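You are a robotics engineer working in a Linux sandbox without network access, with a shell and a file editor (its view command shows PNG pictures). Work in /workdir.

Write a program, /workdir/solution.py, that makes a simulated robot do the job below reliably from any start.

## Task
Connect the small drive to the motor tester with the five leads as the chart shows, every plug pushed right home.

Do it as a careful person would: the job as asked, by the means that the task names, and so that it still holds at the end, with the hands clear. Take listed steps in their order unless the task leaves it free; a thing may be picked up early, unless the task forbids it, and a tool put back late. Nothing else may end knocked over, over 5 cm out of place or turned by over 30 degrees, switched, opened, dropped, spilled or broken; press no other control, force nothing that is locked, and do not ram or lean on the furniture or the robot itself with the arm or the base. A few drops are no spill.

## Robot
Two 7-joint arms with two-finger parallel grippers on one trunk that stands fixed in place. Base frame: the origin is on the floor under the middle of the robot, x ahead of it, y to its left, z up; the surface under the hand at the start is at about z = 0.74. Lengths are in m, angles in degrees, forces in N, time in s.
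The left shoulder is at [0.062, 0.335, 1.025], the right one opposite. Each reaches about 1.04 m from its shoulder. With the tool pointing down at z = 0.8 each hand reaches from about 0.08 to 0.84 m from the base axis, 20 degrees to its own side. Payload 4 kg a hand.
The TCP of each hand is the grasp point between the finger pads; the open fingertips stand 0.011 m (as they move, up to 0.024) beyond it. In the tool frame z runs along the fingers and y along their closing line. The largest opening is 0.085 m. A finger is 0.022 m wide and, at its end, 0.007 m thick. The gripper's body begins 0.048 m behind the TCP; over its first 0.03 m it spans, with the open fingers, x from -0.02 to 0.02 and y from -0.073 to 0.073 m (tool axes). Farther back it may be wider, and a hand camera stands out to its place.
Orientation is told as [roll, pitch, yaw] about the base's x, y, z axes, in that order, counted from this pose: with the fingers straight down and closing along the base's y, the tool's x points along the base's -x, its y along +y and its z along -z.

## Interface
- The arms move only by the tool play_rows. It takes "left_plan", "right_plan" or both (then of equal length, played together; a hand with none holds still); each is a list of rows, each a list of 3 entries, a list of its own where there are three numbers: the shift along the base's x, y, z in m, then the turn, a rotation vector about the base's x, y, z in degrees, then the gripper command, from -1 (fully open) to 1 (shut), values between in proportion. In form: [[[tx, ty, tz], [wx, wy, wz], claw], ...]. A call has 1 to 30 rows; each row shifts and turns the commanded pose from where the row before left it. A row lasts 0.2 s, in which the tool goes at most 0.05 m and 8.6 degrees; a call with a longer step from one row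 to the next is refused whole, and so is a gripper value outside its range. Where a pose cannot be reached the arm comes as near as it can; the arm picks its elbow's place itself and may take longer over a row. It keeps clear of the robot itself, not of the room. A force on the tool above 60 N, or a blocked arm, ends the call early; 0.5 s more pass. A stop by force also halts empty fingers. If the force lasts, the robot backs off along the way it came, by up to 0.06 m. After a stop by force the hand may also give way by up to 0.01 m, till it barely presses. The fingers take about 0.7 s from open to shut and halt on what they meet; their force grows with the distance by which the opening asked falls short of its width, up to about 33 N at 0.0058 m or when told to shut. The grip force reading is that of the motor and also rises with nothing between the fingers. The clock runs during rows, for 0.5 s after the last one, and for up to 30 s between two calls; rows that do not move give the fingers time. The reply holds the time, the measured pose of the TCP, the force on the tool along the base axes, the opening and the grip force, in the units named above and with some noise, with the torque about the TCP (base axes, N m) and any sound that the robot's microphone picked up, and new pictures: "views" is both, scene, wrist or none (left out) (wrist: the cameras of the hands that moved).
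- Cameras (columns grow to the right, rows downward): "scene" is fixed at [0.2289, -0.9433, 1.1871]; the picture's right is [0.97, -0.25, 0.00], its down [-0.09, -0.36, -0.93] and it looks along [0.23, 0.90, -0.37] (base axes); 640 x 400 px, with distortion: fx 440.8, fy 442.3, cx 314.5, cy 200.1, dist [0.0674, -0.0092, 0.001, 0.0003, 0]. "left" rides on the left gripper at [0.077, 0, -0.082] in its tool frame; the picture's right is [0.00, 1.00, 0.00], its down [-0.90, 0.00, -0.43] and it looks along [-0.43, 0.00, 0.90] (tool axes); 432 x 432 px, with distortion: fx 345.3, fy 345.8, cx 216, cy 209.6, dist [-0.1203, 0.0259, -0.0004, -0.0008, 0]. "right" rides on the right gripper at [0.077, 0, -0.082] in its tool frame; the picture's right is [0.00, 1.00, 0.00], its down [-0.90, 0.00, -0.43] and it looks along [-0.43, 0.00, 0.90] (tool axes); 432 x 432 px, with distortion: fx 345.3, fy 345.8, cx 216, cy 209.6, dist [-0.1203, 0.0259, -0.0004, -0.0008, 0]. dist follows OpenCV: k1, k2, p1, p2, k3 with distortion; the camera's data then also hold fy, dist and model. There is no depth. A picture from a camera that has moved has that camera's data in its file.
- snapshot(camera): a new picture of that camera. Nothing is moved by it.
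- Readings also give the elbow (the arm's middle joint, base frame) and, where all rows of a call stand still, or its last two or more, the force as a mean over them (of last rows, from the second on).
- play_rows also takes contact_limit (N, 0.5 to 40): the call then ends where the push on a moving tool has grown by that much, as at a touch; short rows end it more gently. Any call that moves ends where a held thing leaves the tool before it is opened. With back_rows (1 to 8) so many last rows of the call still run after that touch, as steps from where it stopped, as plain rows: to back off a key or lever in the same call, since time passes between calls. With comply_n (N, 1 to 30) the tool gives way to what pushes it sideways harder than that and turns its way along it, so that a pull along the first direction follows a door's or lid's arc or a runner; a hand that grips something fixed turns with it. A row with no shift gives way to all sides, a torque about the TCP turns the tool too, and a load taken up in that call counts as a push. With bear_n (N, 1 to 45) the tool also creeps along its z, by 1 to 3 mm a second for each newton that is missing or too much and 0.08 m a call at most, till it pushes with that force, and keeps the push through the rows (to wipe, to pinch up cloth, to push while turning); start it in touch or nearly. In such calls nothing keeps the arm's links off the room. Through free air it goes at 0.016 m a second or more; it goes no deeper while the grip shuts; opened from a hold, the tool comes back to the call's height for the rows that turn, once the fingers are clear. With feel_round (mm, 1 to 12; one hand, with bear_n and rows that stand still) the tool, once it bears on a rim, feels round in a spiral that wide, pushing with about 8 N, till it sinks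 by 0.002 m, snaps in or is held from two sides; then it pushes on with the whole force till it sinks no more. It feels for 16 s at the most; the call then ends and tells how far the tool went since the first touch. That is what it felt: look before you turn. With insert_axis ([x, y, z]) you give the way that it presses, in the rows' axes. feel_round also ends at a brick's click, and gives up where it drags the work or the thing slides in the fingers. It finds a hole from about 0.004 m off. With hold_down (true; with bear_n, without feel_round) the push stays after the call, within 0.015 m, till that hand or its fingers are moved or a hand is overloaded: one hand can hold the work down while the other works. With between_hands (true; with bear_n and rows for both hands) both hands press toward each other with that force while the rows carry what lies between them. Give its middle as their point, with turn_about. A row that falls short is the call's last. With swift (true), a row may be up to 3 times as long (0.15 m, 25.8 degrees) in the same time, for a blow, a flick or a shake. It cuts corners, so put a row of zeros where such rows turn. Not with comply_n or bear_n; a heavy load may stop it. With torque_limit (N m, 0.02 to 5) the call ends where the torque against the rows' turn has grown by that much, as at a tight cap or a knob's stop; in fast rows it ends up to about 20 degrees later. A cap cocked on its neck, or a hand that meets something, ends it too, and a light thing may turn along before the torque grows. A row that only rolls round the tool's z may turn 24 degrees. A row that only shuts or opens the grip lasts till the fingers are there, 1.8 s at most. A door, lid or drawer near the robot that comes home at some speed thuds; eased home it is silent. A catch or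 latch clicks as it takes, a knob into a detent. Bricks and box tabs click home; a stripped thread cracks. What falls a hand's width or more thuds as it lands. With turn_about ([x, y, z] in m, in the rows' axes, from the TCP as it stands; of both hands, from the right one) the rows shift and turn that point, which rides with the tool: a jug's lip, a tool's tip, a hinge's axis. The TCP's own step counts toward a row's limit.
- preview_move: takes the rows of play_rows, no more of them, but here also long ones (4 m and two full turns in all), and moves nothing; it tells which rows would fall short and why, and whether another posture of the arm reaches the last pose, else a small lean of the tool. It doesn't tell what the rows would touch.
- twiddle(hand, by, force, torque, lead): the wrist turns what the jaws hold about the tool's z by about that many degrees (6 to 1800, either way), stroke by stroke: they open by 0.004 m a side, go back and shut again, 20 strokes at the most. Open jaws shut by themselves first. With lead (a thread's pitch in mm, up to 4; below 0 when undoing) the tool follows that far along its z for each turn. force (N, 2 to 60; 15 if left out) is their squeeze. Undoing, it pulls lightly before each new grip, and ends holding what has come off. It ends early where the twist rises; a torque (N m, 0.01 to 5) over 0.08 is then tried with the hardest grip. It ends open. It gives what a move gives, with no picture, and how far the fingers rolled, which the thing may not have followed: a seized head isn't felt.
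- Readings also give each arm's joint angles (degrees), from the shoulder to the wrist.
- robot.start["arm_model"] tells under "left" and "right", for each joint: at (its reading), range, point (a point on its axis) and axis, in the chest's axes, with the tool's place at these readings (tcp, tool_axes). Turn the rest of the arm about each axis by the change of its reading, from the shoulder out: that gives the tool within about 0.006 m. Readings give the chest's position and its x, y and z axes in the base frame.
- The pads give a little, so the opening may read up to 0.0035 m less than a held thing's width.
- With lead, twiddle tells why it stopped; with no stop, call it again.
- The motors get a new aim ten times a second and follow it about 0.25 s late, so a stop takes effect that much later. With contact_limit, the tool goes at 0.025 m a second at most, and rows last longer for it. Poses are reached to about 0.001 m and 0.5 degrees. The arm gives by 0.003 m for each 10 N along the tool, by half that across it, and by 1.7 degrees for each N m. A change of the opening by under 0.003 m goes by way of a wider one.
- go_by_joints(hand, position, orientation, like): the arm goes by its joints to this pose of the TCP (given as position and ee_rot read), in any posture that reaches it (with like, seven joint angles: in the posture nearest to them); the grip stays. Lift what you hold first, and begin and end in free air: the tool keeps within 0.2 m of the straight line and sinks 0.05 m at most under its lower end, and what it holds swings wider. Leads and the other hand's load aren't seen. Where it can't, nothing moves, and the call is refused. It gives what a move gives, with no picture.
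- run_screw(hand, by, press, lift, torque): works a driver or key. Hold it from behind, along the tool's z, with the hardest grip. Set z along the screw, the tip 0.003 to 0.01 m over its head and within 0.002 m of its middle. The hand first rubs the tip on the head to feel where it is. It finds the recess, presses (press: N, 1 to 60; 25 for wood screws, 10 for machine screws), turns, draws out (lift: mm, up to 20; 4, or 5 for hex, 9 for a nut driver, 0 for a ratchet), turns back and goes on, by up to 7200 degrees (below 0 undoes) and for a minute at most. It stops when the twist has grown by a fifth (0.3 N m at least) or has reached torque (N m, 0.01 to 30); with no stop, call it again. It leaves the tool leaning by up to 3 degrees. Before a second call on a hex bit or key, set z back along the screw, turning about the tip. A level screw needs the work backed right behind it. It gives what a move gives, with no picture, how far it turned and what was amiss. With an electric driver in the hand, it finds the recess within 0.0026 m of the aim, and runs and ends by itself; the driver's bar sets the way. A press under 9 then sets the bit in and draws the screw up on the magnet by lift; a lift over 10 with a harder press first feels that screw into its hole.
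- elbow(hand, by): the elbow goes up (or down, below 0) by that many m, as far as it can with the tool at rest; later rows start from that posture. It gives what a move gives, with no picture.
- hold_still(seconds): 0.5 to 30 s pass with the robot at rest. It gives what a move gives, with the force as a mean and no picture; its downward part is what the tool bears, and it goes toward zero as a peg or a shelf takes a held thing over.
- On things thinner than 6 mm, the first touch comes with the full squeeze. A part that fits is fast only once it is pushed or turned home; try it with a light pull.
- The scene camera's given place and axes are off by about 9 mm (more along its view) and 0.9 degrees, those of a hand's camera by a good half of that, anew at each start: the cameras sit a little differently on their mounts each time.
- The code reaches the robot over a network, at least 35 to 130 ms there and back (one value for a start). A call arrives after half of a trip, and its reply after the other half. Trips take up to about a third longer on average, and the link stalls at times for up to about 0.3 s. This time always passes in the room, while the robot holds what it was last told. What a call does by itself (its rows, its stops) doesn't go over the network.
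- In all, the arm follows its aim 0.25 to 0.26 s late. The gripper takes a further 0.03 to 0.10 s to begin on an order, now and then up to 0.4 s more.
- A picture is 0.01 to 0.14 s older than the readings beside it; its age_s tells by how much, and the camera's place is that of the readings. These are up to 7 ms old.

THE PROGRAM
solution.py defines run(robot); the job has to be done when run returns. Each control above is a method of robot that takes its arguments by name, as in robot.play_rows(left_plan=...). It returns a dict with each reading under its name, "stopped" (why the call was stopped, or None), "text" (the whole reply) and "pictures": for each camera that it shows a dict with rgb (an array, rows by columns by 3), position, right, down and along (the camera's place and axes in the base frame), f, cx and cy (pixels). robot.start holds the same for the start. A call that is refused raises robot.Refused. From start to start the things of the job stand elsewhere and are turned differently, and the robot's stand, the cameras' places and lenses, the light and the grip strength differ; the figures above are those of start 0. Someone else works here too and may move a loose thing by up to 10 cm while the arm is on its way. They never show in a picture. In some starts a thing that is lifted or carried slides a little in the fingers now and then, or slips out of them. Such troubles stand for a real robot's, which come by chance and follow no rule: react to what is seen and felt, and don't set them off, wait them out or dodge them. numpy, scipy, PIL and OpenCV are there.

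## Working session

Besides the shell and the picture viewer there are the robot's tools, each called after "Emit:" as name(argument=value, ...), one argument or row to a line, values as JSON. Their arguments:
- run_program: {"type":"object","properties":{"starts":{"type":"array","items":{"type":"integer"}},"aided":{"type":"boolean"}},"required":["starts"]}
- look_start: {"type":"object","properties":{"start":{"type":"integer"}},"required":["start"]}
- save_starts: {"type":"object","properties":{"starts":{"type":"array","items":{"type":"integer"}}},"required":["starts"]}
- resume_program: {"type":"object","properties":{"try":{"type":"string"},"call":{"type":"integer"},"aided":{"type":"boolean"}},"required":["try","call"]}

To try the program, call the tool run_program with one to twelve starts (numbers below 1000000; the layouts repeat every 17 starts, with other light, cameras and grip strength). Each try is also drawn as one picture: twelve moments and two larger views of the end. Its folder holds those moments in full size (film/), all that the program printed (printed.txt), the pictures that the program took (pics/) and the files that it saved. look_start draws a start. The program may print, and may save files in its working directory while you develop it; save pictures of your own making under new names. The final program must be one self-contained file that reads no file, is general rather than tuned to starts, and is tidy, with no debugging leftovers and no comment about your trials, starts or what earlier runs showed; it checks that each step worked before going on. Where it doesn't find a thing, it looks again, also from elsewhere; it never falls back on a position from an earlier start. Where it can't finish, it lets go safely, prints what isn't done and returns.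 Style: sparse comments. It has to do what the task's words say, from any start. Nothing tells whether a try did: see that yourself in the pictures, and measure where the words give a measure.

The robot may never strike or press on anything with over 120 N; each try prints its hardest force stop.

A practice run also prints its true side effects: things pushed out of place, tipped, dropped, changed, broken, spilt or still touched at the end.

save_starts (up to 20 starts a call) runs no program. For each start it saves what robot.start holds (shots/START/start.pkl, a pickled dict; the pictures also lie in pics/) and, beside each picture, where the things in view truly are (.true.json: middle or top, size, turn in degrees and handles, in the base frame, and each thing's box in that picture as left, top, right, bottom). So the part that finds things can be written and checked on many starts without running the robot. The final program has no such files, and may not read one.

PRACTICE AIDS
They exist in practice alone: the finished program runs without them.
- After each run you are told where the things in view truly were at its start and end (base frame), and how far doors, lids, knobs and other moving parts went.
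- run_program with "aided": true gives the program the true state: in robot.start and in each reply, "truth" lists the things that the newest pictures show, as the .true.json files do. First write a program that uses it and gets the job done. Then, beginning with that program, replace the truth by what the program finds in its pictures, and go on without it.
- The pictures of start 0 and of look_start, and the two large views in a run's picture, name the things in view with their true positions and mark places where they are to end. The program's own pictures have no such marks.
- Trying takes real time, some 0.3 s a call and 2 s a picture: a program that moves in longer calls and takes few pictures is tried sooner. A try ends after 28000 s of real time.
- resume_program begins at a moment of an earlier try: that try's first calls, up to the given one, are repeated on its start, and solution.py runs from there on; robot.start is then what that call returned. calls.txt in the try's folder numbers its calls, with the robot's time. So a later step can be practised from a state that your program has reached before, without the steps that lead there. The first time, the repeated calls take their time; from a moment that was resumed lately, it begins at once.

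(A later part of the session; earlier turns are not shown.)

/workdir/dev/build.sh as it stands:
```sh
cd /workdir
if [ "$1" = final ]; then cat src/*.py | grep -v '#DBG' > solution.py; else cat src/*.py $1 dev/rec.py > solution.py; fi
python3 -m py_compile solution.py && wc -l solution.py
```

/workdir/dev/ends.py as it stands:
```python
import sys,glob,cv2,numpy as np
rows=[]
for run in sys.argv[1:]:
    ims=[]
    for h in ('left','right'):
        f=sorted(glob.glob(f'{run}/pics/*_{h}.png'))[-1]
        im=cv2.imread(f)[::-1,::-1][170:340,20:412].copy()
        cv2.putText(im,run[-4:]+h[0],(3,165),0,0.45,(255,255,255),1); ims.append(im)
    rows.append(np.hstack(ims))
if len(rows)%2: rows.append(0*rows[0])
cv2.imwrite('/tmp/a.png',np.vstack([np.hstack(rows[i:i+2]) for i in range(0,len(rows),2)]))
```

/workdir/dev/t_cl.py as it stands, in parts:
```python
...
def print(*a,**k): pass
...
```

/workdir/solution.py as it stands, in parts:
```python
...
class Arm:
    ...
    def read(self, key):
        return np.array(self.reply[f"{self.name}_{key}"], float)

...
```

```bash
cd /workdir && sh dev/build.sh final && awk 'length>100' solution.py; grep -n "print(" solution.py; python3 - <<'E'
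import ast,re
s=open('solution.py').read(); t=ast.parse(s)
names=[n.name for n in ast.walk(t) if isinstance(n,(ast.FunctionDef,ast.ClassDef))]+re.findall(r'^\s*([A-Z_]+) =',s,re.M)
print([n for n in set(names) if len(re.findall(r'\b'+n+r'\b',s))<2])
E
cp solution.py dev/final_v10.py; cp -r src src_v10; sed -n 242,445p solution.py
```

```text
1419 solution.py
1414:        print("All five leads are connected as the chart shows, and every plug is home.")
1417:        print(f"Not finished: {trouble}. Not plugged in: {left or 'none, but not all seen home'}.")
['run']
class Panel:
    """A box's front with its row of five sockets; its x points into the box."""

    def __init__(self, centre, yaw):
        self.centre, self.yaw = centre, yaw
        self.frame = turn(yaw=yaw)
        self.sockets = self.at(lattice(0, SOCKET_PITCH * np.arange(2, -3, -1), 0))
        self.glyphs = []

    def at(self, local):
        return self.centre + np.asarray(local) @ self.frame.T

    def local(self, points):
        return (points - self.centre) @ self.frame


def upright_ring(count):
    return heading(np.arange(count) * 360 / count)[:, [2, 0, 1]]


def disc_contrast(view, centres, frame):
    """How well a dark upright disc on a light ground fits at each centre."""
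    grey, contrast = view.grey(), 1.0
    for spoke in upright_ring(8) @ frame.T:
        inner = look_up(grey, view.project(centres + 0.7 * SOCKET_RADIUS * spoke))
        outer = look_up(grey, view.project(centres + 1.3 * SOCKET_RADIUS * spoke))
        contrast = np.minimum(contrast, (outer - inner) / (outer + 10))
    return np.maximum(contrast, 0)


def find_panels(view):
    """Rows of five sockets in a view from above, as (score, panel)."""
    found, step = [], 0.002
    for height in BENCH_Z + SOCKET_HEIGHT + np.array([0, -0.015, 0.015]):
        centres = lattice(np.arange(0.3, 0.9, step), view.eye[1] + span(0.4, step), height)
        contrast = cv2.dilate(disc_contrast(view, centres, np.eye(3)), np.ones((1, 3)))
        for yaw in span(21, 1.5):
            offsets = np.outer(range(-2, 3), heading(yaw + 90)[:2]) * SOCKET_PITCH / step
            discs = [np.roll(contrast, offset, (0, 1)) for offset in offsets.round().astype(int)]
            score = np.min(discs, 0) + np.mean(discs, 0)
            score[np.min(discs, 0) < 0.1] = 0
            best = np.unravel_index(score.argmax(), score.shape)
            if score[best] > 0.45:
                found.append((score[best], Panel(centres[best], yaw)))
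    return found


def measure_socket(view, panel, index):
    """The pixel of a socket's middle, or None where it is not seen whole."""
    window = lattice(0, span(0.02, 0.0005), span(0.02, 0.0005)) @ panel.frame.T
    centres = panel.sockets[index] + window
    contrast = cv2.GaussianBlur(disc_contrast(view, centres, panel.frame), (0, 0), 2)
    if contrast.max() < 0.15:
        return None
    centre = centres.reshape(-1, 3)[contrast.argmax()]
    spokes = upright_ring(48)
    radii = SOCKET_RADIUS + span(0.0025, 0.0001)
    for _ in range(3):
        points = centre + (spokes @ panel.frame.T)[:, None] * radii[:, None]
        profiles = look_up(view.grey(), view.project(points))
        dark, light = np.median(profiles[:, :8]), profiles[:, -5:].mean(1, keepdims=True)
        edge = radii[-1 - (profiles < (dark + light) / 2)[:, ::-1].argmax(1)]
        terms = np.column_stack([spokes[:, 1:], np.ones(len(spokes))])
        circle = np.linalg.lstsq(terms, edge, rcond=None)[0]
        centre = centre + panel.frame[:, 1:] @ circle[:2]
    if np.std(terms @ circle - edge) > 0.0004 or abs(circle[2] - SOCKET_RADIUS) > 0.001:
        return None
    return view.project(centre)


def adjust(panel, mount, sightings):
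    """The panel's pose and the camera's mounting error that best explain the sightings."""
    scale = np.repeat([0.004, 0.008], 3)

    def errors(x):
        sockets = Panel(x[6:9], x[9]).sockets
        misses = [(View(picture, x[:6]).project(sockets[list(seen)]) - list(seen.values())).ravel()
                  for picture, seen in sightings]
        return np.concatenate(misses + [0.2 * x[:6] / scale])

    fit = least_squares(errors, np.r_[mount, panel.centre, panel.yaw], loss="soft_l1",
                        f_scale=0.5, x_scale=np.r_[scale, scale[:3], 1])
    return Panel(fit.x[6:9], fit.x[9]), fit.x[:6], np.std(fit.fun[:-6])


def panel_tint(panel, views):
    """The camera's colour cast, from the bare metal between the sockets."""
    bare = panel.at(lattice(0, SOCKET_PITCH * (np.arange(4) - 1.5), span(0.008, 0.002)))
    return np.median([look_up(view.tones(), view.project(bare)) for view in views], (0, 1, 2))


def calibrate(arm, panel):
    """Look at a panel from several sides to fix both it and the hand's camera."""
    outlooks = [(0.28, -15, 5, 0), (0.24, -20, 45, 0), (0.24, -36, 0, -8), (0.24, -18, -18, 0),
                (0.24, 5, 20, 10), (0.22, -5, 0, 7), (0.27, -30, 25, 0), (0.26, -10, -10, 5)]
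    sightings, views = [], []
    for count, (distance, pitch, yaw, above) in enumerate(outlooks, 1):
        view = arm.look_at(panel.centre, distance, pitch, panel.yaw + arm.side * yaw, above)
        if not sightings:
            near = [item for item in find_panels(view) if within(item[1].centre, panel.centre, 0.1)]
            _, panel = max(near, key=lambda item: item[0], default=(0, panel))
        seen = {i: pixel for i in range(5) if (pixel := measure_socket(view, panel, i)) is not None}
        if len(seen) < 3:
            continue
        sightings.append((view.picture, seen))
        panel, arm.mount, error = adjust(panel, arm.mount, sightings)
        if count >= 6 and len(sightings) >= 5 and error < 0.6:
            views = [View(picture, arm.mount) for picture, _ in sightings]
            arm.tint = panel_tint(panel, views)
            panel.glyphs = panel_glyphs(panel, views)
            return panel
    raise Stuck(f"the {arm.name} row of sockets could not be measured")


def hue_share(tones, colour, ground=0.0):
    """How far each pixel is on the way from the ground's colour (0) to a lead's (1)."""
    hue, ratios = np.float32(HUES[colour]) - ground, tones[..., :2] - ground
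    along, across = ratios @ hue, np.abs(ratios @ np.float32([hue[1], -hue[0]]))
    return np.where(across < 0.5 * along, along / (hue @ hue), 0)


def glyph(patch):
    """A label's lettering at a standard size, and its log aspect ratio."""
    paper = cv2.morphologyEx(cv2.GaussianBlur(patch, (0, 0), 2), cv2.MORPH_CLOSE, np.ones((41, 41)))
    ink = np.maximum(1 - (patch + 1) / (paper + 1), 0)
    ink /= max(ink.max(), 0.1)
    bold = cv2.GaussianBlur(ink, (0, 0), 3.5)
    _, parts = cv2.connectedComponents(np.uint8(bold > 0.3 * bold.max()))
    rim = np.concatenate([parts[:, 0], parts[:, -1]])
    middle = len(patch) // 2
    strong = parts[middle][bold[middle] > 0.6 * bold.max()]
    places = np.argwhere(np.isin(parts, np.setdiff1d(strong, rim)) & (ink > 0.45))[:, ::-1]
    if len(places) < 30:
        return None
    low, high = np.percentile(places, [1, 99], axis=0)
    grid = lattice(span(0.6, 0.04), span(0.6, 0.04), 0)[..., :2]
    shape = look_up(ink, (low + high) / 2 + grid * (high - low))
    shape = cv2.GaussianBlur(shape, (0, 0), 1.2) - cv2.GaussianBlur(shape, (0, 0), 5)
    return shape.ravel() / np.linalg.norm(shape), np.log(np.divide(*(high - low + 1)))


def likeness(label, glyphs):
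    """How well the best of these pictures of a label matches another."""
    return max([label[0] @ shape - 0.5 * abs(label[1] - aspect) for shape, aspect in glyphs] + [0])


def panel_glyphs(panel, views):
    """The label over each socket, from the views that face it best."""
    views = sorted(views, key=lambda v: panel.local(v.eye)[0] / norm(panel.local(v.eye)))[:3]
    window = lattice(0, -span(0.026, 0.0004), 0.026 - span(0.014, 0.0004)).swapaxes(0, 1)
    labels = [socket + window @ panel.frame.T for socket in panel.sockets]
    patches = [[look_up(view.grey(), view.project(label)) for view in views] for label in labels]
    return [list(filter(None, map(glyph, each))) for each in patches]


def chart_bar(view, colour):
    """The left and right end of a colour's bar on the chart, in pixels."""
    share = hue_share(view.tones(), colour)
    for least in (0.45, 0.35, 0.25):
        _, parts, stats, _ = cv2.connectedComponentsWithStats(np.uint8(share > least))
        for part in 1 + np.argsort(-stats[1:, cv2.CC_STAT_AREA])[:4]:
            places = np.argwhere(parts == part)[:, ::-1]
            if len(places) < 300 or not view.contains(places).all():
                continue
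            spread, axes = np.linalg.eigh(np.cov(places.T))
            width, length = np.sqrt(12 * spread)
            if 8 * width < length < 25 * width and len(places) > 0.9 * width * length:
                half = axes[:, 1] * np.sign(axes[0, 1]) * length / 2
                return places.mean(0) + half, places.mean(0) - half
    return None


def read_chart(view, panels):
    """For each panel, the socket that each colour belongs in; None if it is not clear."""
    bars = [chart_bar(view, colour) for colour in HUES]
    if any(bar is None for bar in bars):
        return None
    bars = np.float32(bars)
    corners = bars[[bars[:, 0, 1].argmax(), bars[:, 0, 1].argmin()]].reshape(4, 2)
    to_pixels = cv2.getPerspectiveTransform(np.float32([[0, 0], [1, 0], [0, 1], [1, 1]]), corners)
    rows = cv2.perspectiveTransform(bars, np.linalg.inv(to_pixels))[..., 1].mean(1)
    pitch, wiring = np.median(np.diff(np.sort(rows))), []
    for panel, column in zip(panels, (-0.275, 1.275)):
        labels = []
        for row in rows:
            window = lattice(column + span(0.2, 0.0025), row + pitch * (span(0.4, 0.011) - 0.07), 0)
            pixels = cv2.perspectiveTransform(window[..., :2].swapaxes(0, 1), to_pixels)
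            labels.append(glyph(look_up(view.grey(), pixels)))
        if None in labels:
            return None
        fit = np.array([[likeness(label, glyphs) for glyphs in panel.glyphs] for label in labels])
        orders = sorted(itertools.permutations(range(5)), key=lambda o: -fit[range(4), o[:4]].sum())
        best, second = (fit[range(4), order[:4]] for order in orders[:2])
        if best.min() < 0.5 or best.sum() - second.sum() < 0.15:
            return None
        wiring.append(dict(zip(COLOURS, orders[0])))
    return wiring


class Plug(namedtuple("Plug", "colour centre pitch yaw")):
    """A plug, placed by the middle of its body."""

    SPINE = lattice(np.arange(-0.024, 0.04, 0.012), 0, 0)
    TOP = lattice(span(0.016, 0.001), span(0.005, 0.001), 0)
```

Emit:
run_program(
  starts=[5017,5020,5025,5026,5028,5029,5046,5015,5019,5021,5030,5027],
  aided=false,
)

```text
start 5017: the program ran to its end; ended at 691 s after 273 calls; force stops 0; side effects: none; picture: runs/044_start5017/film.png
truly, at the start (base frame, m): blue lead middle [0.35, -0.024, 0.743]; blue plug middle [0.365, 0.258, 0.747], turned -3.0 degrees; blue plug middle [0.335, -0.305, 0.747], turned 177.0 degrees; white lead middle [0.457, -0.234, 0.743]; white plug middle [0.439, 0.045, 0.747], turned 5.0 degrees; white plug middle [0.486, -0.512, 0.747], turned -174.0 degrees; red lead middle [0.408, -0.032, 0.743]; red plug middle [0.404, 0.248, 0.747], turned 7.0 degrees; red plug middle [0.434, -0.306, 0.747], turned -159.0 degrees; green lead middle [0.585, -0.009, 0.743]; green plug middle [0.605, 0.273, 0.747], turned -4.0 degrees; green plug middle [0.565, -0.29, 0.747], turned 176.0 degrees; yellow lead middle [0.509, -0.136, 0.744]; yellow plug middle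 [0.566, 0.14, 0.747], turned -12.0 degrees; yellow plug middle [0.449, -0.411, 0.748], turned 166.0 degrees
truly, at the end (base frame, m): blue lead middle [0.458, -0.077, 0.768]; blue plug middle [0.596, 0.05, 0.796], turned -90.0 degrees; blue plug middle [0.596, -0.205, 0.796], turned -90.0 degrees; white lead middle [0.472, -0.173, 0.764]; white plug middle [0.593, -0.04, 0.796], turned -90.0 degrees; white plug middle [0.593, -0.34, 0.796], turned -91.0 degrees; red lead middle [0.485, -0.059, 0.77]; red plug middle [0.596, 0.14, 0.796], turned -89.0 degrees; red plug middle [0.596, -0.25, 0.796], turned -90.0 degrees; green lead middle [0.468, -0.106, 0.765]; green plug middle [0.596, 0.005, 0.796], turned -90.0 degrees; green plug middle [0.596, -0.16, 0.796], turned -62.0 degrees; yellow lead middle [0.492, -0.1, 0.765]; yellow plug middle [0.596, 0.095, 0.796], turned -90.0 degrees; yellow plug middle [0.596, -0.295, 0.796], turned -90.0 degrees
All five leads are connected as the chart shows, and every plug is home.

start 5020: the program ran to its end; ended at 738 s after 295 calls; force stops 0; side effects: none; picture: runs/044_start5020/film.png
truly, at the start (base frame, m): blue lead middle [0.337, -0.039, 0.743]; blue plug middle [0.343, 0.243, 0.747], turned -1.0 degrees; blue plug middle [0.332, -0.321, 0.747], turned 179.0 degrees; white lead middle [0.403, -0.04, 0.743]; white plug middle [0.403, 0.239, 0.747], turned 0.0 degrees; white plug middle [0.404, -0.32, 0.747], turned -180.0 degrees; red lead middle [0.535, -0.196, 0.743]; red plug middle [0.573, 0.082, 0.747], turned -1.0 degrees; red plug middle [0.487, -0.473, 0.747], turned 174.0 degrees; green lead middle [0.522, -0.092, 0.746]; green plug middle [0.484, 0.184, 0.747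], turned -7.0 degrees; green plug middle [0.588, -0.363, 0.747], turned -173.0 degrees; yellow lead middle [0.486, 0.013, 0.745]; yellow plug middle [0.498, 0.293, 0.747], turned -178.0 degrees; yellow plug middle [0.521, -0.254, 0.753], turned 30.0 degrees
truly, at the end (base frame, m): blue lead middle [0.458, -0.074, 0.772]; blue plug middle [0.596, 0.05, 0.796], turned -90.0 degrees; blue plug middle [0.596, -0.205, 0.796], turned -90.0 degrees; white lead middle [0.466, -0.184, 0.767]; white plug middle [0.593, -0.04, 0.796], turned -90.0 degrees; white plug middle [0.594, -0.34, 0.795], turned -90.0 degrees; red lead middle [0.494, -0.069, 0.776]; red plug middle [0.596, 0.14, 0.796], turned -90.0 degrees; red plug middle [0.596, -0.25, 0.796], turned -90.0 degrees; green lead middle [0.462, -0.1, 0.766]; green plug middle [0.596, 0.005, 0.796], turned -33.0 degrees; green plug middle [0.596, -0.16, 0.796], turned -90.0 degrees; yellow lead middle [0.488, -0.099, 0.781]; yellow plug middle [0.596, 0.095, 0.796], turned 91.0 degrees; yellow plug middle [0.596, -0.295, 0.796], turned 90.0 degrees
All five leads are connected as the chart shows, and every plug is home.

start 5025: the program ran to its end; ended at 658 s after 262 calls; force stops 0; side effects: none; picture: runs/044_start5025/film.png
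truly, at the start (base frame, m): blue lead middle [0.336, 0.074, 0.745]; blue plug middle [0.343, 0.356, 0.747], turned 0.0 degrees; blue plug middle [0.335, -0.207, 0.747], turned -171.0 degrees; white lead middle [0.36, -0.037, 0.743]; white plug middle [0.325, 0.235, 0.747], turned -4.0 degrees; white plug middle [0.399, -0.311, 0.747], turned -173.0 degrees; red lead middle [0.44, 0.1, 0.743]; red plug middle [0.425, 0.382, 0.747], turned 3.0 degrees; red plug middle [0.456, -0.181, 0.747], turned -177.0 degrees; green lead middle [0.502, 0.063, 0.743]; green plug middle [0.495, 0.345, 0.747], turned 1.0 degrees; green plug middle [0.508, -0.219, 0.747], turned -179.0 degrees; yellow lead middle [0.565, 0.098, 0.743]; yellow plug middle [0.56, 0.38, 0.747], turned 1.0 degrees; yellow plug middle [0.571, -0.184, 0.747], turned -179.0 degrees
truly, at the end (base frame, m): blue lead middle [0.457, 0.029, 0.771]; blue plug middle [0.596, 0.15, 0.796], turned -90.0 degrees; blue plug middle [0.596, -0.105, 0.796], turned -90.0 degrees; white lead middle [0.464, -0.087, 0.773]; white plug middle [0.593, 0.06, 0.795], turned -90.0 degrees; white plug middle [0.593, -0.24, 0.796], turned -90.0 degrees; red lead middle [0.491, 0.045, 0.767]; red plug middle [0.595, 0.24, 0.796], turned -90.0 degrees; red plug middle [0.596, -0.15, 0.796], turned -90.0 degrees; green lead middle [0.452, 0.024, 0.765]; green plug middle [0.596, 0.105, 0.796], turned -90.0 degrees; green plug middle [0.596, -0.06, 0.796], turned -89.0 degrees; yellow lead middle [0.492, -0.001, 0.765]; yellow plug middle [0.596, 0.195, 0.796], turned -90.0 degrees; yellow plug middle [0.596, -0.195, 0.796], turned -90.0 degrees
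All five leads are connected as the chart shows, and every plug is home.

start 5026: the program ran to its end; ended at 674 s after 269 calls; force stops 0; side effects: none; picture: runs/044_start5026/film.png
truly, at the start (base frame, m): blue lead middle [0.328, -0.027, 0.743]; blue plug middle [0.326, 0.255, 0.747], turned 0.0 degrees; blue plug middle [0.33, -0.309, 0.747], turned -180.0 degrees; white lead middle [0.421, 0.0, 0.743]; white plug middle [0.431, 0.279, 0.747], turned -2.0 degrees; white plug middle [0.411, -0.28, 0.747], turned 178.0 degrees; red lead middle [0.402, 0.087, 0.743]; red plug middle [0.427, 0.368, 0.747], turned -6.0 degrees; red plug middle [0.38, -0.195, 0.747], turned 175.0 degrees; green lead middle [0.537, -0.131, 0.743]; green plug middle [0.496, 0.148, 0.747], turned 8.0 degrees; green plug middle [0.578, -0.41, 0.747], turned -174.0 degrees; yellow lead middle [0.547, 0.015, 0.744]; yellow plug middle [0.559, 0.296, 0.747], turned -3.0 degrees; yellow plug middle [0.509, -0.263, 0.748], turned 163.0 degrees
truly, at the end (base frame, m): blue lead middle [0.458, -0.026, 0.771]; blue plug middle [0.596, 0.1, 0.796], turned -90.0 degrees; blue plug middle [0.596, -0.155, 0.796], turned -90.0 degrees; white lead middle [0.464, -0.136, 0.773]; white plug middle [0.593, 0.01, 0.796], turned -89.0 degrees; white plug middle [0.593, -0.29, 0.797], turned -90.0 degrees; red lead middle [0.488, -0.005, 0.778]; red plug middle [0.596, 0.19, 0.796], turned -90.0 degrees; red plug middle [0.596, -0.2, 0.796], turned -90.0 degrees; green lead middle [0.459, -0.054, 0.766]; green plug middle [0.596, 0.055, 0.796], turned 90.0 degrees; green plug middle [0.596, -0.11, 0.796], turned -90.0 degrees; yellow lead middle [0.49, -0.053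, 0.767]; yellow plug middle [0.596, 0.145, 0.796], turned -89.0 degrees; yellow plug middle [0.596, -0.245, 0.796], turned -90.0 degrees
All five leads are connected as the chart shows, and every plug is home.

start 5028: the program ran to its end; ended at 710 s after 287 calls; force stops 0; side effects: none; picture: runs/044_start5028/film.png
truly, at the start (base frame, m): blue lead middle [0.376, 0.107, 0.743]; blue plug middle [0.383, 0.389, 0.747], turned -2.0 degrees; blue plug middle [0.368, -0.175, 0.747], turned 178.0 degrees; white lead middle [0.433, -0.098, 0.743]; white plug middle [0.454, 0.18, 0.747], turned -5.0 degrees; white plug middle [0.412, -0.377, 0.747], turned 175.0 degrees; red lead middle [0.487, 0.086, 0.744]; red plug middle [0.509, 0.366, 0.747], turned -7.0 degrees; red plug middle [0.46, -0.194, 0.747], turned 165.0 degrees; green lead middle [0.554, -0.083, 0.743]; green plug middle [0.594, 0.195, 0.747], turned -9.0 degrees; green plug middle [0.504, -0.36, 0.747], turned 172.0 degrees; yellow lead middle [0.504, 0.082, 0.745]; yellow plug middle [0.455, 0.36, 0.747], turned 9.0 degrees; yellow plug middle [0.559, -0.194, 0.748], turned -161.0 degrees
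truly, at the end (base frame, m): blue lead middle [0.46, 0.01, 0.768]; blue plug middle [0.596, 0.15, 0.796], turned -90.0 degrees; blue plug middle [0.596, -0.105, 0.796], turned -90.0 degrees; white lead middle [0.464, -0.086, 0.772]; white plug middle [0.593, 0.06, 0.796], turned -90.0 degrees; white plug middle [0.593, -0.24, 0.796], turned -90.0 degrees; red lead middle [0.49, 0.047, 0.768]; red plug middle [0.596, 0.24, 0.796], turned -90.0 degrees; red plug middle [0.596, -0.15, 0.796], turned -90.0 degrees; green lead middle [0.455, 0.006, 0.763]; green plug middle [0.596, 0.105, 0.796], turned -90.0 degrees; green plug middle [0.596, -0.06, 0.796], turned -90.0 degrees; yellow lead middle [0.492, 0.0, 0.769]; yellow plug middle [0.596, 0.195, 0.796], turned -90.0 degrees; yellow plug middle [0.596, -0.195, 0.796], turned -90.0 degrees
All five leads are connected as the chart shows, and every plug is home.

start 5029: the program ran to its end; ended at 983 s after 391 calls; force stops 0; side effects: none; picture: runs/044_start5029/film.png
truly, at the start (base frame, m): blue lead middle [0.284, 0.023, 0.743]; blue plug middle [0.27, 0.304, 0.747], turned 3.0 degrees; blue plug middle [0.298, -0.259, 0.747], turned -177.0 degrees; white lead middle [0.424, -0.055, 0.744]; white plug middle [0.469, 0.22, 0.748], turned -15.0 degrees; white plug middle [0.387, -0.332, 0.747], turned 172.0 degrees; red lead middle [0.39, 0.107, 0.743]; red plug middle [0.392, 0.389, 0.747], turned 0.0 degrees; red plug middle [0.388, -0.175, 0.747], turned 180.0 degrees; green lead middle [0.545, -0.118, 0.743]; green plug middle [0.548, 0.164, 0.747], turned -1.0 degrees; green plug middle [0.542, -0.4, 0.747], turned 179.0 degrees; yellow lead middle [0.458, 0.02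, 0.743]; yellow plug middle [0.451, 0.301, 0.747], turned -6.0 degrees; yellow plug middle [0.466, -0.262, 0.747], turned -179.0 degrees
truly, at the end (base frame, m): blue lead middle [0.412, 0.012, 0.762]; blue plug middle [0.546, 0.15, 0.796], turned -90.0 degrees; blue plug middle [0.546, -0.105, 0.796], turned -90.0 degrees; white lead middle [0.431, -0.074, 0.769]; white plug middle [0.543, 0.06, 0.796], turned -90.0 degrees; white plug middle [0.543, -0.24, 0.796], turned -90.0 degrees; red lead middle [0.438, 0.046, 0.775]; red plug middle [0.546, 0.24, 0.796], turned -90.0 degrees; red plug middle [0.546, -0.15, 0.796], turned -90.0 degrees; green lead middle [0.496, -0.035, 0.774]; green plug middle [0.546, 0.105, 0.796], turned -90.0 degrees; green plug middle [0.546, -0.06, 0.796], turned -90.0 degrees; yellow lead middle [0.437, 0.001, 0.777]; yellow plug middle [0.546, 0.195, 0.796], turned -90.0 degrees; yellow plug middle [0.546, -0.195, 0.796], turned -90.0 degrees
All five leads are connected as the chart shows, and every plug is home.

start 5046: the program ran to its end; ended at 799 s after 319 calls; force stops 0; side effects: none; picture: runs/044_start5046/film.png
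truly, at the start (base frame, m): blue lead middle [0.284, 0.023, 0.743]; blue plug middle [0.27, 0.304, 0.747], turned 3.0 degrees; blue plug middle [0.298, -0.259, 0.747], turned -177.0 degrees; white lead middle [0.424, -0.055, 0.744]; white plug middle [0.469, 0.22, 0.748], turned -15.0 degrees; white plug middle [0.387, -0.332, 0.747], turned 172.0 degrees; red lead middle [0.39, 0.108, 0.743]; red plug middle [0.392, 0.39, 0.747], turned 0.0 degrees; red plug middle [0.388, -0.174, 0.747], turned 180.0 degrees; green lead middle [0.545, -0.117, 0.743]; green plug middle [0.547, 0.165, 0.747], turned -1.0 degrees; green plug middle [0.542, -0.399, 0.747], turned 179.0 degrees; yellow lead middle [0.458, 0.02, 0.743]; yellow plug middle [0.451, 0.301, 0.747], turned -6.0 degrees; yellow plug middle [0.466, -0.261, 0.747], turned -179.0 degrees; wiring chart middle [0.843, 0.0, 0.963], turned -90.0 degrees
truly, at the end (base frame, m): blue lead middle [0.409, 0.028, 0.766]; blue plug middle [0.546, 0.15, 0.796], turned -90.0 degrees; blue plug middle [0.546, -0.105, 0.796], turned -90.0 degrees; white lead middle [0.43, -0.075, 0.764]; white plug middle [0.543, 0.06, 0.796], turned -90.0 degrees; white plug middle [0.543, -0.24, 0.795], turned -91.0 degrees; red lead middle [0.443, 0.045, 0.765]; red plug middle [0.546, 0.24, 0.796], turned -90.0 degrees; red plug middle [0.546, -0.15, 0.796], turned -90.0 degrees; green lead middle [0.473, -0.03, 0.761]; green plug middle [0.546, 0.105, 0.796], turned 85.0 degrees; green plug middle [0.546, -0.06, 0.796], turned -90.0 degrees; yellow lead middle [0.441, -0.005, 0.766]; yellow plug middle [0.546, 0.195, 0.796], turned -90.0 degrees; yellow plug middle [0.546, -0.195, 0.796], turned -90.0 degrees
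All five leads are connected as the chart shows, and every plug is home.

start 5015: the program ran to its end; ended at 631 s after 257 calls; force stops 0; side effects: none; picture: runs/044_start5015/film.png
truly, at the start (base frame, m): blue lead middle [0.313, 0.021, 0.743]; blue plug middle [0.313, 0.303, 0.747], turned 0.0 degrees; blue plug middle [0.314, -0.261, 0.747], turned -180.0 degrees; white lead middle [0.408, -0.173, 0.743]; white plug middle [0.368, 0.104, 0.747], turned 9.0 degrees; white plug middle [0.456, -0.448, 0.747], turned -169.0 degrees; red lead middle [0.46, -0.193, 0.743]; red plug middle [0.42, 0.087, 0.747], turned 6.0 degrees; red plug middle [0.501, -0.472, 0.747], turned -173.0 degrees; green lead middle [0.427, -0.073, 0.743]; green plug middle [0.394, 0.206, 0.747], turned 4.0 degrees; green plug middle [0.495, -0.346, 0.748], turned -159.0 degrees; yellow lead middle [0.482, 0.014, 0.744]; yellow plug middle [0.511, 0.294, 0.747], turned -5.0 degrees; yellow plug middle [0.416, -0.258, 0.752], turned 156.0 degrees; wiring chart middle [0.843, -0.1, 0.963], turned -90.0 degrees
truly, at the end (base frame, m): blue lead middle [0.417, -0.103, 0.769]; blue plug middle [0.546, 0.05, 0.796], turned -90.0 degrees; blue plug middle [0.546, -0.205, 0.796], turned -89.0 degrees; white lead middle [0.419, -0.172, 0.766]; white plug middle [0.543, -0.04, 0.796], turned -90.0 degrees; white plug middle [0.543, -0.34, 0.795], turned -90.0 degrees; red lead middle [0.441, -0.061, 0.768]; red plug middle [0.546, 0.14, 0.796], turned -90.0 degrees; red plug middle [0.546, -0.25, 0.796], turned -90.0 degrees; green lead middle [0.411, -0.107, 0.765]; green plug middle [0.546, 0.005, 0.796], turned -90.0 degrees; green plug middle [0.546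, -0.16, 0.796], turned -90.0 degrees; yellow lead middle [0.441, -0.103, 0.765]; yellow plug middle [0.546, 0.095, 0.796], turned -90.0 degrees; yellow plug middle [0.546, -0.295, 0.796], turned -90.0 degrees
All five leads are connected as the chart shows, and every plug is home.

start 5019: the program ran to its end; ended at 715 s after 272 calls; force stops 0; side effects: none; picture: runs/044_start5019/film.png
truly, at the start (base frame, m): blue lead middle [0.24, 0.005, 0.743]; blue plug middle [0.234, 0.287, 0.747], turned 1.0 degrees; blue plug middle [0.245, -0.277, 0.747], turned -179.0 degrees; white lead middle [0.31, 0.163, 0.743]; white plug middle [0.3, 0.442, 0.747], turned 2.0 degrees; white plug middle [0.32, -0.117, 0.747], turned -178.0 degrees; red lead middle [0.44, -0.051, 0.743]; red plug middle [0.465, 0.229, 0.747], turned -5.0 degrees; red plug middle [0.419, -0.331, 0.747], turned 176.0 degrees; green lead middle [0.449, -0.043, 0.744]; green plug middle [0.403, 0.235, 0.747], turned 7.0 degrees; green plug middle [0.49, -0.321, 0.747], turned -175.0 degrees; yellow lead middle [0.38, 0.09, 0.743]; yellow plug middle [0.389, 0.371, 0.747], turned -2.0 degrees; yellow plug middle [0.371, -0.192, 0.747], turned 178.0 degrees; wiring chart middle [0.793, 0.05, 0.963], turned -90.0 degrees
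truly, at the end (base frame, m): blue lead middle [0.359, 0.069, 0.77]; blue plug middle [0.496, 0.2, 0.796], turned -89.0 degrees; blue plug middle [0.496, -0.055, 0.796], turned -90.0 degrees; white lead middle [0.367, -0.028, 0.766]; white plug middle [0.493, 0.11, 0.796], turned -90.0 degrees; white plug middle [0.494, -0.19, 0.796], turned -90.0 degrees; red lead middle [0.392, 0.097, 0.764]; red plug middle [0.496, 0.29, 0.796], turned -90.0 degrees; red plug middle [0.496, -0.1, 0.796], turned -91.0 degrees; green lead middle [0.374, 0.027, 0.767]; green plug middle [0.496, 0.155, 0.796], turned 90.0 degrees; green plug middle [0.496, -0.01, 0.796], turned -90.0 degrees; yellow lead middle [0.388, 0.049, 0.775]; yellow plug middle [0.496, 0.245, 0.796], turned -90.0 degrees; yellow plug middle [0.496, -0.145, 0.796], turned -90.0 degrees
All five leads are connected as the chart shows, and every plug is home.

start 5021: the program ran to its end; ended at 852 s after 325 calls; force stops 0; side effects: none; picture: runs/044_start5021/film.png
truly, at the start (base frame, m): blue lead middle [0.334, 0.004, 0.743]; blue plug middle [0.322, 0.286, 0.747], turned 2.0 degrees; blue plug middle [0.346, -0.278, 0.747], turned -178.0 degrees; white lead middle [0.542, -0.092, 0.744]; white plug middle [0.585, 0.181, 0.747], turned 3.0 degrees; white plug middle [0.469, -0.36, 0.747], turned 169.0 degrees; red lead middle [0.514, 0.133, 0.746]; red plug middle [0.508, 0.412, 0.747], turned -5.0 degrees; red plug middle [0.574, -0.142, 0.748], turned -170.0 degrees; green lead middle [0.517, 0.081, 0.743]; green plug middle [0.584, 0.352, 0.747], turned -8.0 degrees; green plug middle [0.483, -0.191, 0.747], turned -170.0 degrees; yellow lead middle [0.52, 0.071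, 0.747]; yellow plug middle [0.484, 0.35, 0.747], turned 5.0 degrees; yellow plug middle [0.554, -0.205, 0.748], turned 176.0 degrees
truly, at the end (base frame, m): blue lead middle [0.458, 0.072, 0.769]; blue plug middle [0.596, 0.2, 0.796], turned -90.0 degrees; blue plug middle [0.596, -0.055, 0.796], turned -90.0 degrees; white lead middle [0.481, -0.018, 0.762]; white plug middle [0.593, 0.11, 0.796], turned -90.0 degrees; white plug middle [0.594, -0.19, 0.796], turned -90.0 degrees; red lead middle [0.494, 0.095, 0.767]; red plug middle [0.596, 0.29, 0.796], turned -90.0 degrees; red plug middle [0.596, -0.1, 0.796], turned -90.0 degrees; green lead middle [0.453, 0.081, 0.766]; green plug middle [0.596, 0.155, 0.796], turned -90.0 degrees; green plug middle [0.596, -0.01, 0.796], turned -89.0 degrees; yellow lead middle [0.49, 0.044, 0.768]; yellow plug middle [0.596, 0.245, 0.796], turned -90.0 degrees; yellow plug middle [0.596, -0.145, 0.796], turned -90.0 degrees
All five leads are connected as the chart shows, and every plug is home.

start 5030: the program ran to its end; ended at 747 s after 294 calls; force stops 0; side effects: none; picture: runs/044_start5030/film.png
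truly, at the start (base frame, m): blue lead middle [0.474, -0.011, 0.744]; blue plug middle [0.426, 0.266, 0.747], turned 10.0 degrees; blue plug middle [0.519, -0.289, 0.748], turned -175.0 degrees; white lead middle [0.54, -0.066, 0.743]; white plug middle [0.596, 0.206, 0.747], turned -10.0 degrees; white plug middle [0.47, -0.335, 0.747], turned 168.0 degrees; red lead middle [0.505, -0.009, 0.745]; red plug middle [0.487, 0.271, 0.747], turned 4.0 degrees; red plug middle [0.562, -0.283, 0.747], turned -159.0 degrees; green lead middle [0.556, -0.112, 0.75]; green plug middle [0.566, 0.158, 0.748], turned 14.0 degrees; green plug middle [0.551, -0.377, 0.749], turned -151.0 degrees; yellow lead middle [0.637, -0.063, 0.743]; yellow plug middle [0.64, 0.219, 0.747], turned -1.0 degrees; yellow plug middle [0.633, -0.345, 0.747], turned 179.0 degrees
truly, at the end (base frame, m): blue lead middle [0.509, -0.071, 0.768]; blue plug middle [0.646, 0.05, 0.796], turned -90.0 degrees; blue plug middle [0.646, -0.205, 0.796], turned -90.0 degrees; white lead middle [0.516, -0.184, 0.769]; white plug middle [0.643, -0.04, 0.796], turned -90.0 degrees; white plug middle [0.644, -0.34, 0.796], turned -90.0 degrees; red lead middle [0.54, -0.057, 0.767]; red plug middle [0.646, 0.14, 0.796], turned 45.0 degrees; red plug middle [0.646, -0.25, 0.796], turned -90.0 degrees; green lead middle [0.504, -0.073, 0.765]; green plug middle [0.646, 0.005, 0.796], turned -90.0 degrees; green plug middle [0.646, -0.16, 0.796], turned -90.0 degrees; yellow lead middle [0.54, -0.098, 0.765]; yellow plug middle [0.646, 0.095, 0.796], turned -90.0 degrees; yellow plug middle [0.646, -0.295, 0.796], turned -91.0 degrees
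All five leads are connected as the chart shows, and every plug is home.

start 5027: the program ran to its end; ended at 682 s after 269 calls; force stops 0; side effects: none; picture: runs/044_start5027/film.png
truly, at the start (base frame, m): blue lead middle [0.321, -0.05, 0.743]; blue plug middle [0.318, -0.332, 0.747], turned 179.0 degrees; white lead middle [0.344, -0.131, 0.743]; white plug middle [0.352, 0.148, 0.747], turned -2.0 degrees; white plug middle [0.336, -0.41, 0.747], turned 178.0 degrees; red lead middle [0.392, 0.051, 0.743]; red plug middle [0.392, 0.333, 0.747], turned 0.0 degrees; red plug middle [0.393, -0.231, 0.747], turned -180.0 degrees; green lead middle [0.487, -0.063, 0.743]; green plug middle [0.443, 0.214, 0.747], turned 10.0 degrees; green plug middle [0.546, -0.337, 0.747], turned -173.0 degrees; yellow lead middle [0.536, 0.054, 0.744]; yellow plug middle [0.59, 0.331, 0.747], turned -12.0 degrees; yellow plug middle [0.462, -0.217, 0.748], turned 160.0 degrees
truly, at the end (base frame, m): blue lead middle [0.407, -0.026, 0.771]; blue plug middle [0.546, 0.1, 0.796], turned -90.0 degrees; blue plug middle [0.546, -0.155, 0.796], turned -90.0 degrees; white lead middle [0.415, -0.138, 0.77]; white plug middle [0.543, 0.01, 0.796], turned -90.0 degrees; white plug middle [0.544, -0.29, 0.796], turned -90.0 degrees; red lead middle [0.442, -0.005, 0.765]; red plug middle [0.546, 0.19, 0.796], turned -90.0 degrees; red plug middle [0.546, -0.2, 0.796], turned -90.0 degrees; green lead middle [0.405, -0.035, 0.766]; green plug middle [0.546, 0.055, 0.796], turned -90.0 degrees; green plug middle [0.546, -0.11, 0.796], turned -90.0 degrees; yellow lead middle [0.449, -0.043, 0.769]; yellow plug middle [0.546, 0.145, 0.796],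 turned -90.0 degrees; yellow plug middle [0.546, -0.245, 0.796], turned 90.0 degrees
All five leads are connected as the chart shows, and every plug is home.
```

```bash
cd /workdir; python3 dev/ends.py runs/044*; ls runs/044_start5029; head -5 runs/044_start5029/calls.txt | cut -c1-250; for d in runs/044*; do echo $d $(grep -ciE "left the tool|blocked|thud" $d/calls.txt); done
```

```text
calls.txt
film
film.png
pics
printed.txt
solution.py
1 1.2 s play_rows
2 2.4 s play_rows
3 4.3 s play_rows
4 7.0 s play_rows
5 8.9 s play_rows
runs/044_start5015 0
runs/044_start5017 0
runs/044_start5019 0
runs/044_start5020 0
runs/044_start5021 0
runs/044_start5025 0
runs/044_start5026 0
runs/044_start5027 0
runs/044_start5028 0
runs/044_start5029 0
runs/044_start5030 0
runs/044_start5046 0
```

View /tmp/a.png

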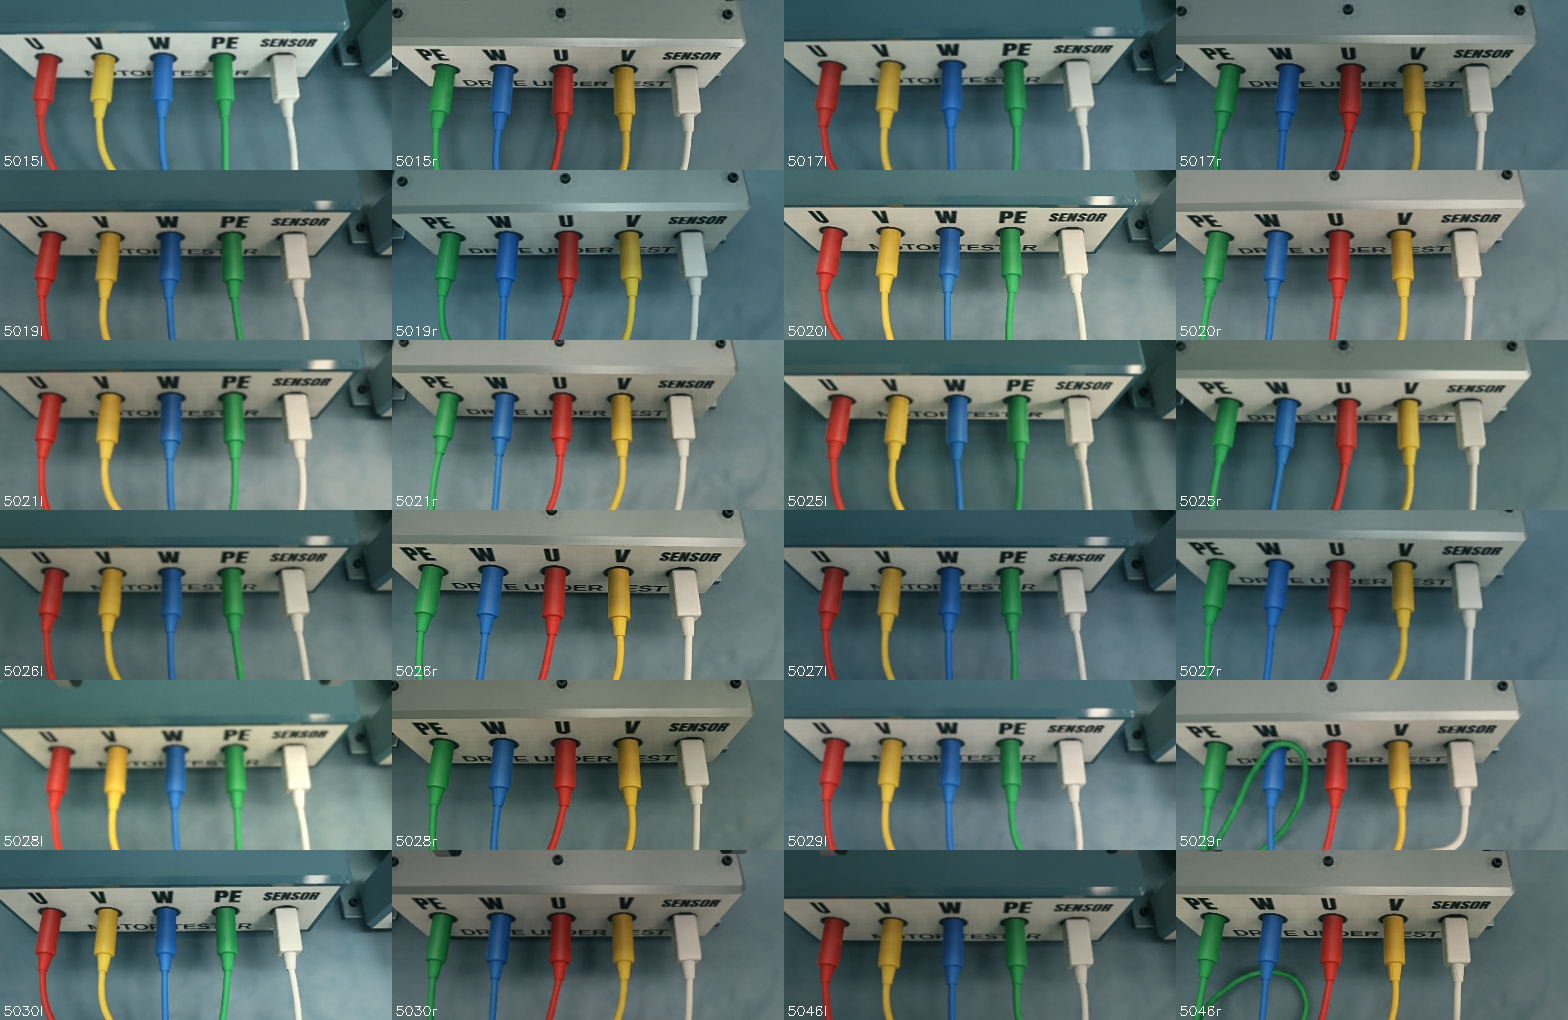

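View /workdir/runs/044_start5029/film.png

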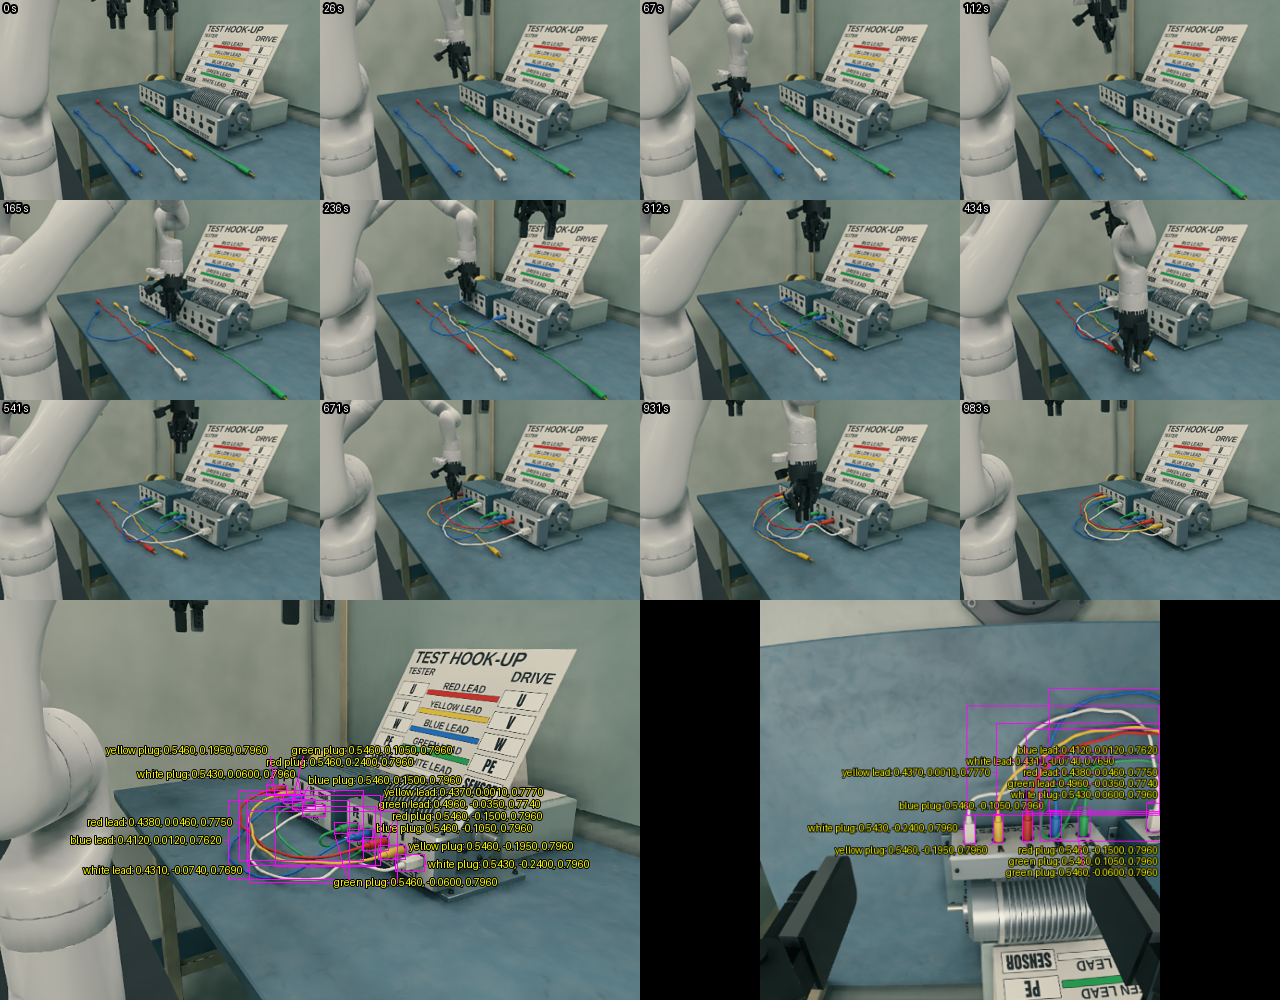

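```bash
cd /workdir && cat dev/sheet.py; ls runs/044_start5029/pics | grep png | tr '\n' ' '; awk '$2>660' runs/044_start5029/calls.txt | awk '{printf "%s:%s%s ",$1,$2,($4=="play_rows"?"":"("$4")")}'
```

```text
import sys,glob,cv2,numpy as np,os
run,a,b=sys.argv[1],int(sys.argv[2]),int(sys.argv[3]); h=sys.argv[4] if len(sys.argv)>4 else '*'
ims=[]
for f in sorted(glob.glob(f'{run}/pics/*_{h}.png')):
    n=int(os.path.basename(f).split('_')[0])
    if a<=n<=b and 'scene' not in f:
        im=cv2.resize(cv2.imread(f)[::-1,::-1],(250,250),interpolation=cv2.INTER_AREA); cv2.putText(im,os.path.basename(f)[:5],(3,245),0,0.5,(255,255,255),1); ims.append(im)
while len(ims)%7: ims.append(0*ims[0])
cv2.imwrite('/tmp/a.png',np.vstack([np.hstack(ims[i:i+7]) for i in range(0,len(ims),7)]))
000_left.png 000_right.png 000_scene.png 003_left.png 004_right.png 007_left.png 008_left.png 010_left.png 011_left.png 013_left.png 014_left.png 017_right.png 018_right.png 020_right.png 021_right.png 023_right.png 024_right.png 026_right.png 029_left.png 030_right.png 040_left.png 041_right.png 051_left.png 052_right.png 053_right.png 055_right.png 057_left.png 058_right.png 059_right.png 061_right.png 071_right.png 084_left.png 085_right.png 088_left.png 089_right.png 090_left.png 092_left.png 103_left.png 117_left.png 118_right.png 119_right.png 120_right.png 130_right.png 142_left.png 143_right.png 145_left.png 146_left.png 156_left.png 171_left.png 172_right.png 173_left.png 174_left.png 182_right.png 183_right.png 191_left.png 206_right.png 218_left.png 219_right.png 220_right.png 221_right.png 230_left.png 231_right.png 232_right.png 233_right.png 247_left.png 248_left.png 257_left.png 268_left.png 269_right.png 270_right.png 272_right.png 280_right.png 293_left.png 294_right.png 295_left.png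 296_left.png 305_left.png 316_left.png 317_right.png 318_right.png 319_right.png 330_left.png 331_right.png 332_right.png 333_right.png 344_left.png 345_right.png 352_left.png 353_right.png 354_right.png 355_right.png 367_left.png 368_right.png 369_right.png 370_right.png 379_right.png 389_left.png 390_right.png 391_right.png 392_right.png 411_left.png 412_right.png 413_right.png 414_right.png 423_right.png 434_left.png 435_left.png 437_right.png 438_right.png 260:660.9 261:662.7 262:670.9 263:672.7 264:673.6 265:675.0 266:677.5 267:678.9 268:680.3 269:681.0 270:682.6 271:683.8 272:692.7 273:694.8 274:694.9(snapshot) 275:695.0(snapshot) 276:700.4 277:702.2 278:704.7 279:705.9 280:707.0 281:708.6 282:710.2 283:711.2 284:712.6 285:722.5 286:725.9 287:726.0(snapshot) 288:726.1(snapshot) 289:731.6 290:733.4 291:736.0 292:737.1 293:738.3 294:739.8 295:741.0 296:742.0 297:743.4 298:753.4 299:756.8 300:756.9(snapshot) 301:757.0(snapshot) 302:763.1 303:764.5 304:767.3 305:769.5 306:781.0 307:782.9 308:783.0(snapshot) 309:783.1(snapshot) 310:787.8 311:789.6 312:792.1 313:793.3 314:794.4 315:796.0 316:797.4 317:798.3 318:799.7 319:809.9 320:812.9 321:816.6(go_by_joints) 322:816.7(snapshot) 323:816.8(snapshot) 324:821.9 325:823.7 326:826.1 327:827.2 328:828.3 329:830.1 330:831.2 331:832.8 332:839.2 333:841.0 334:842.3 335:843.6 336:846.6 337:848.8 338:849.9 339:850.9 340:852.3 341:862.8 342:865.7 343:865.8(snapshot) 344:865.9(snapshot) 345:869.4 346:871.0 347:873.3 348:876.6 349:878.0 350:879.9 351:881.3 352:882.7 353:883.5 354:884.6 355:885.8 356:894.6 357:896.2 358:901.6 359:903.0 360:905.7 361:907.9 362:919.4 363:921.2 364:921.2(snapshot) 365:921.3(snapshot) 366:926.3 367:928.1 368:930.6 369:931.9 370:933.0 371:934.7 372:936.1 373:937.7 374:945.4 375:947.1 376:948.1 377:949.6 378:952.3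 379:953.6 380:955.0 381:955.8 382:957.0 383:958.2 384:967.0 385:968.7 386:971.5 387:973.2 388:975.8 389:978.8 390:980.6 391:983.0 
```

```bash
cd /workdir && python3 dev/sheet.py runs/044_start5029 316 440
```

```text
(no output)
```

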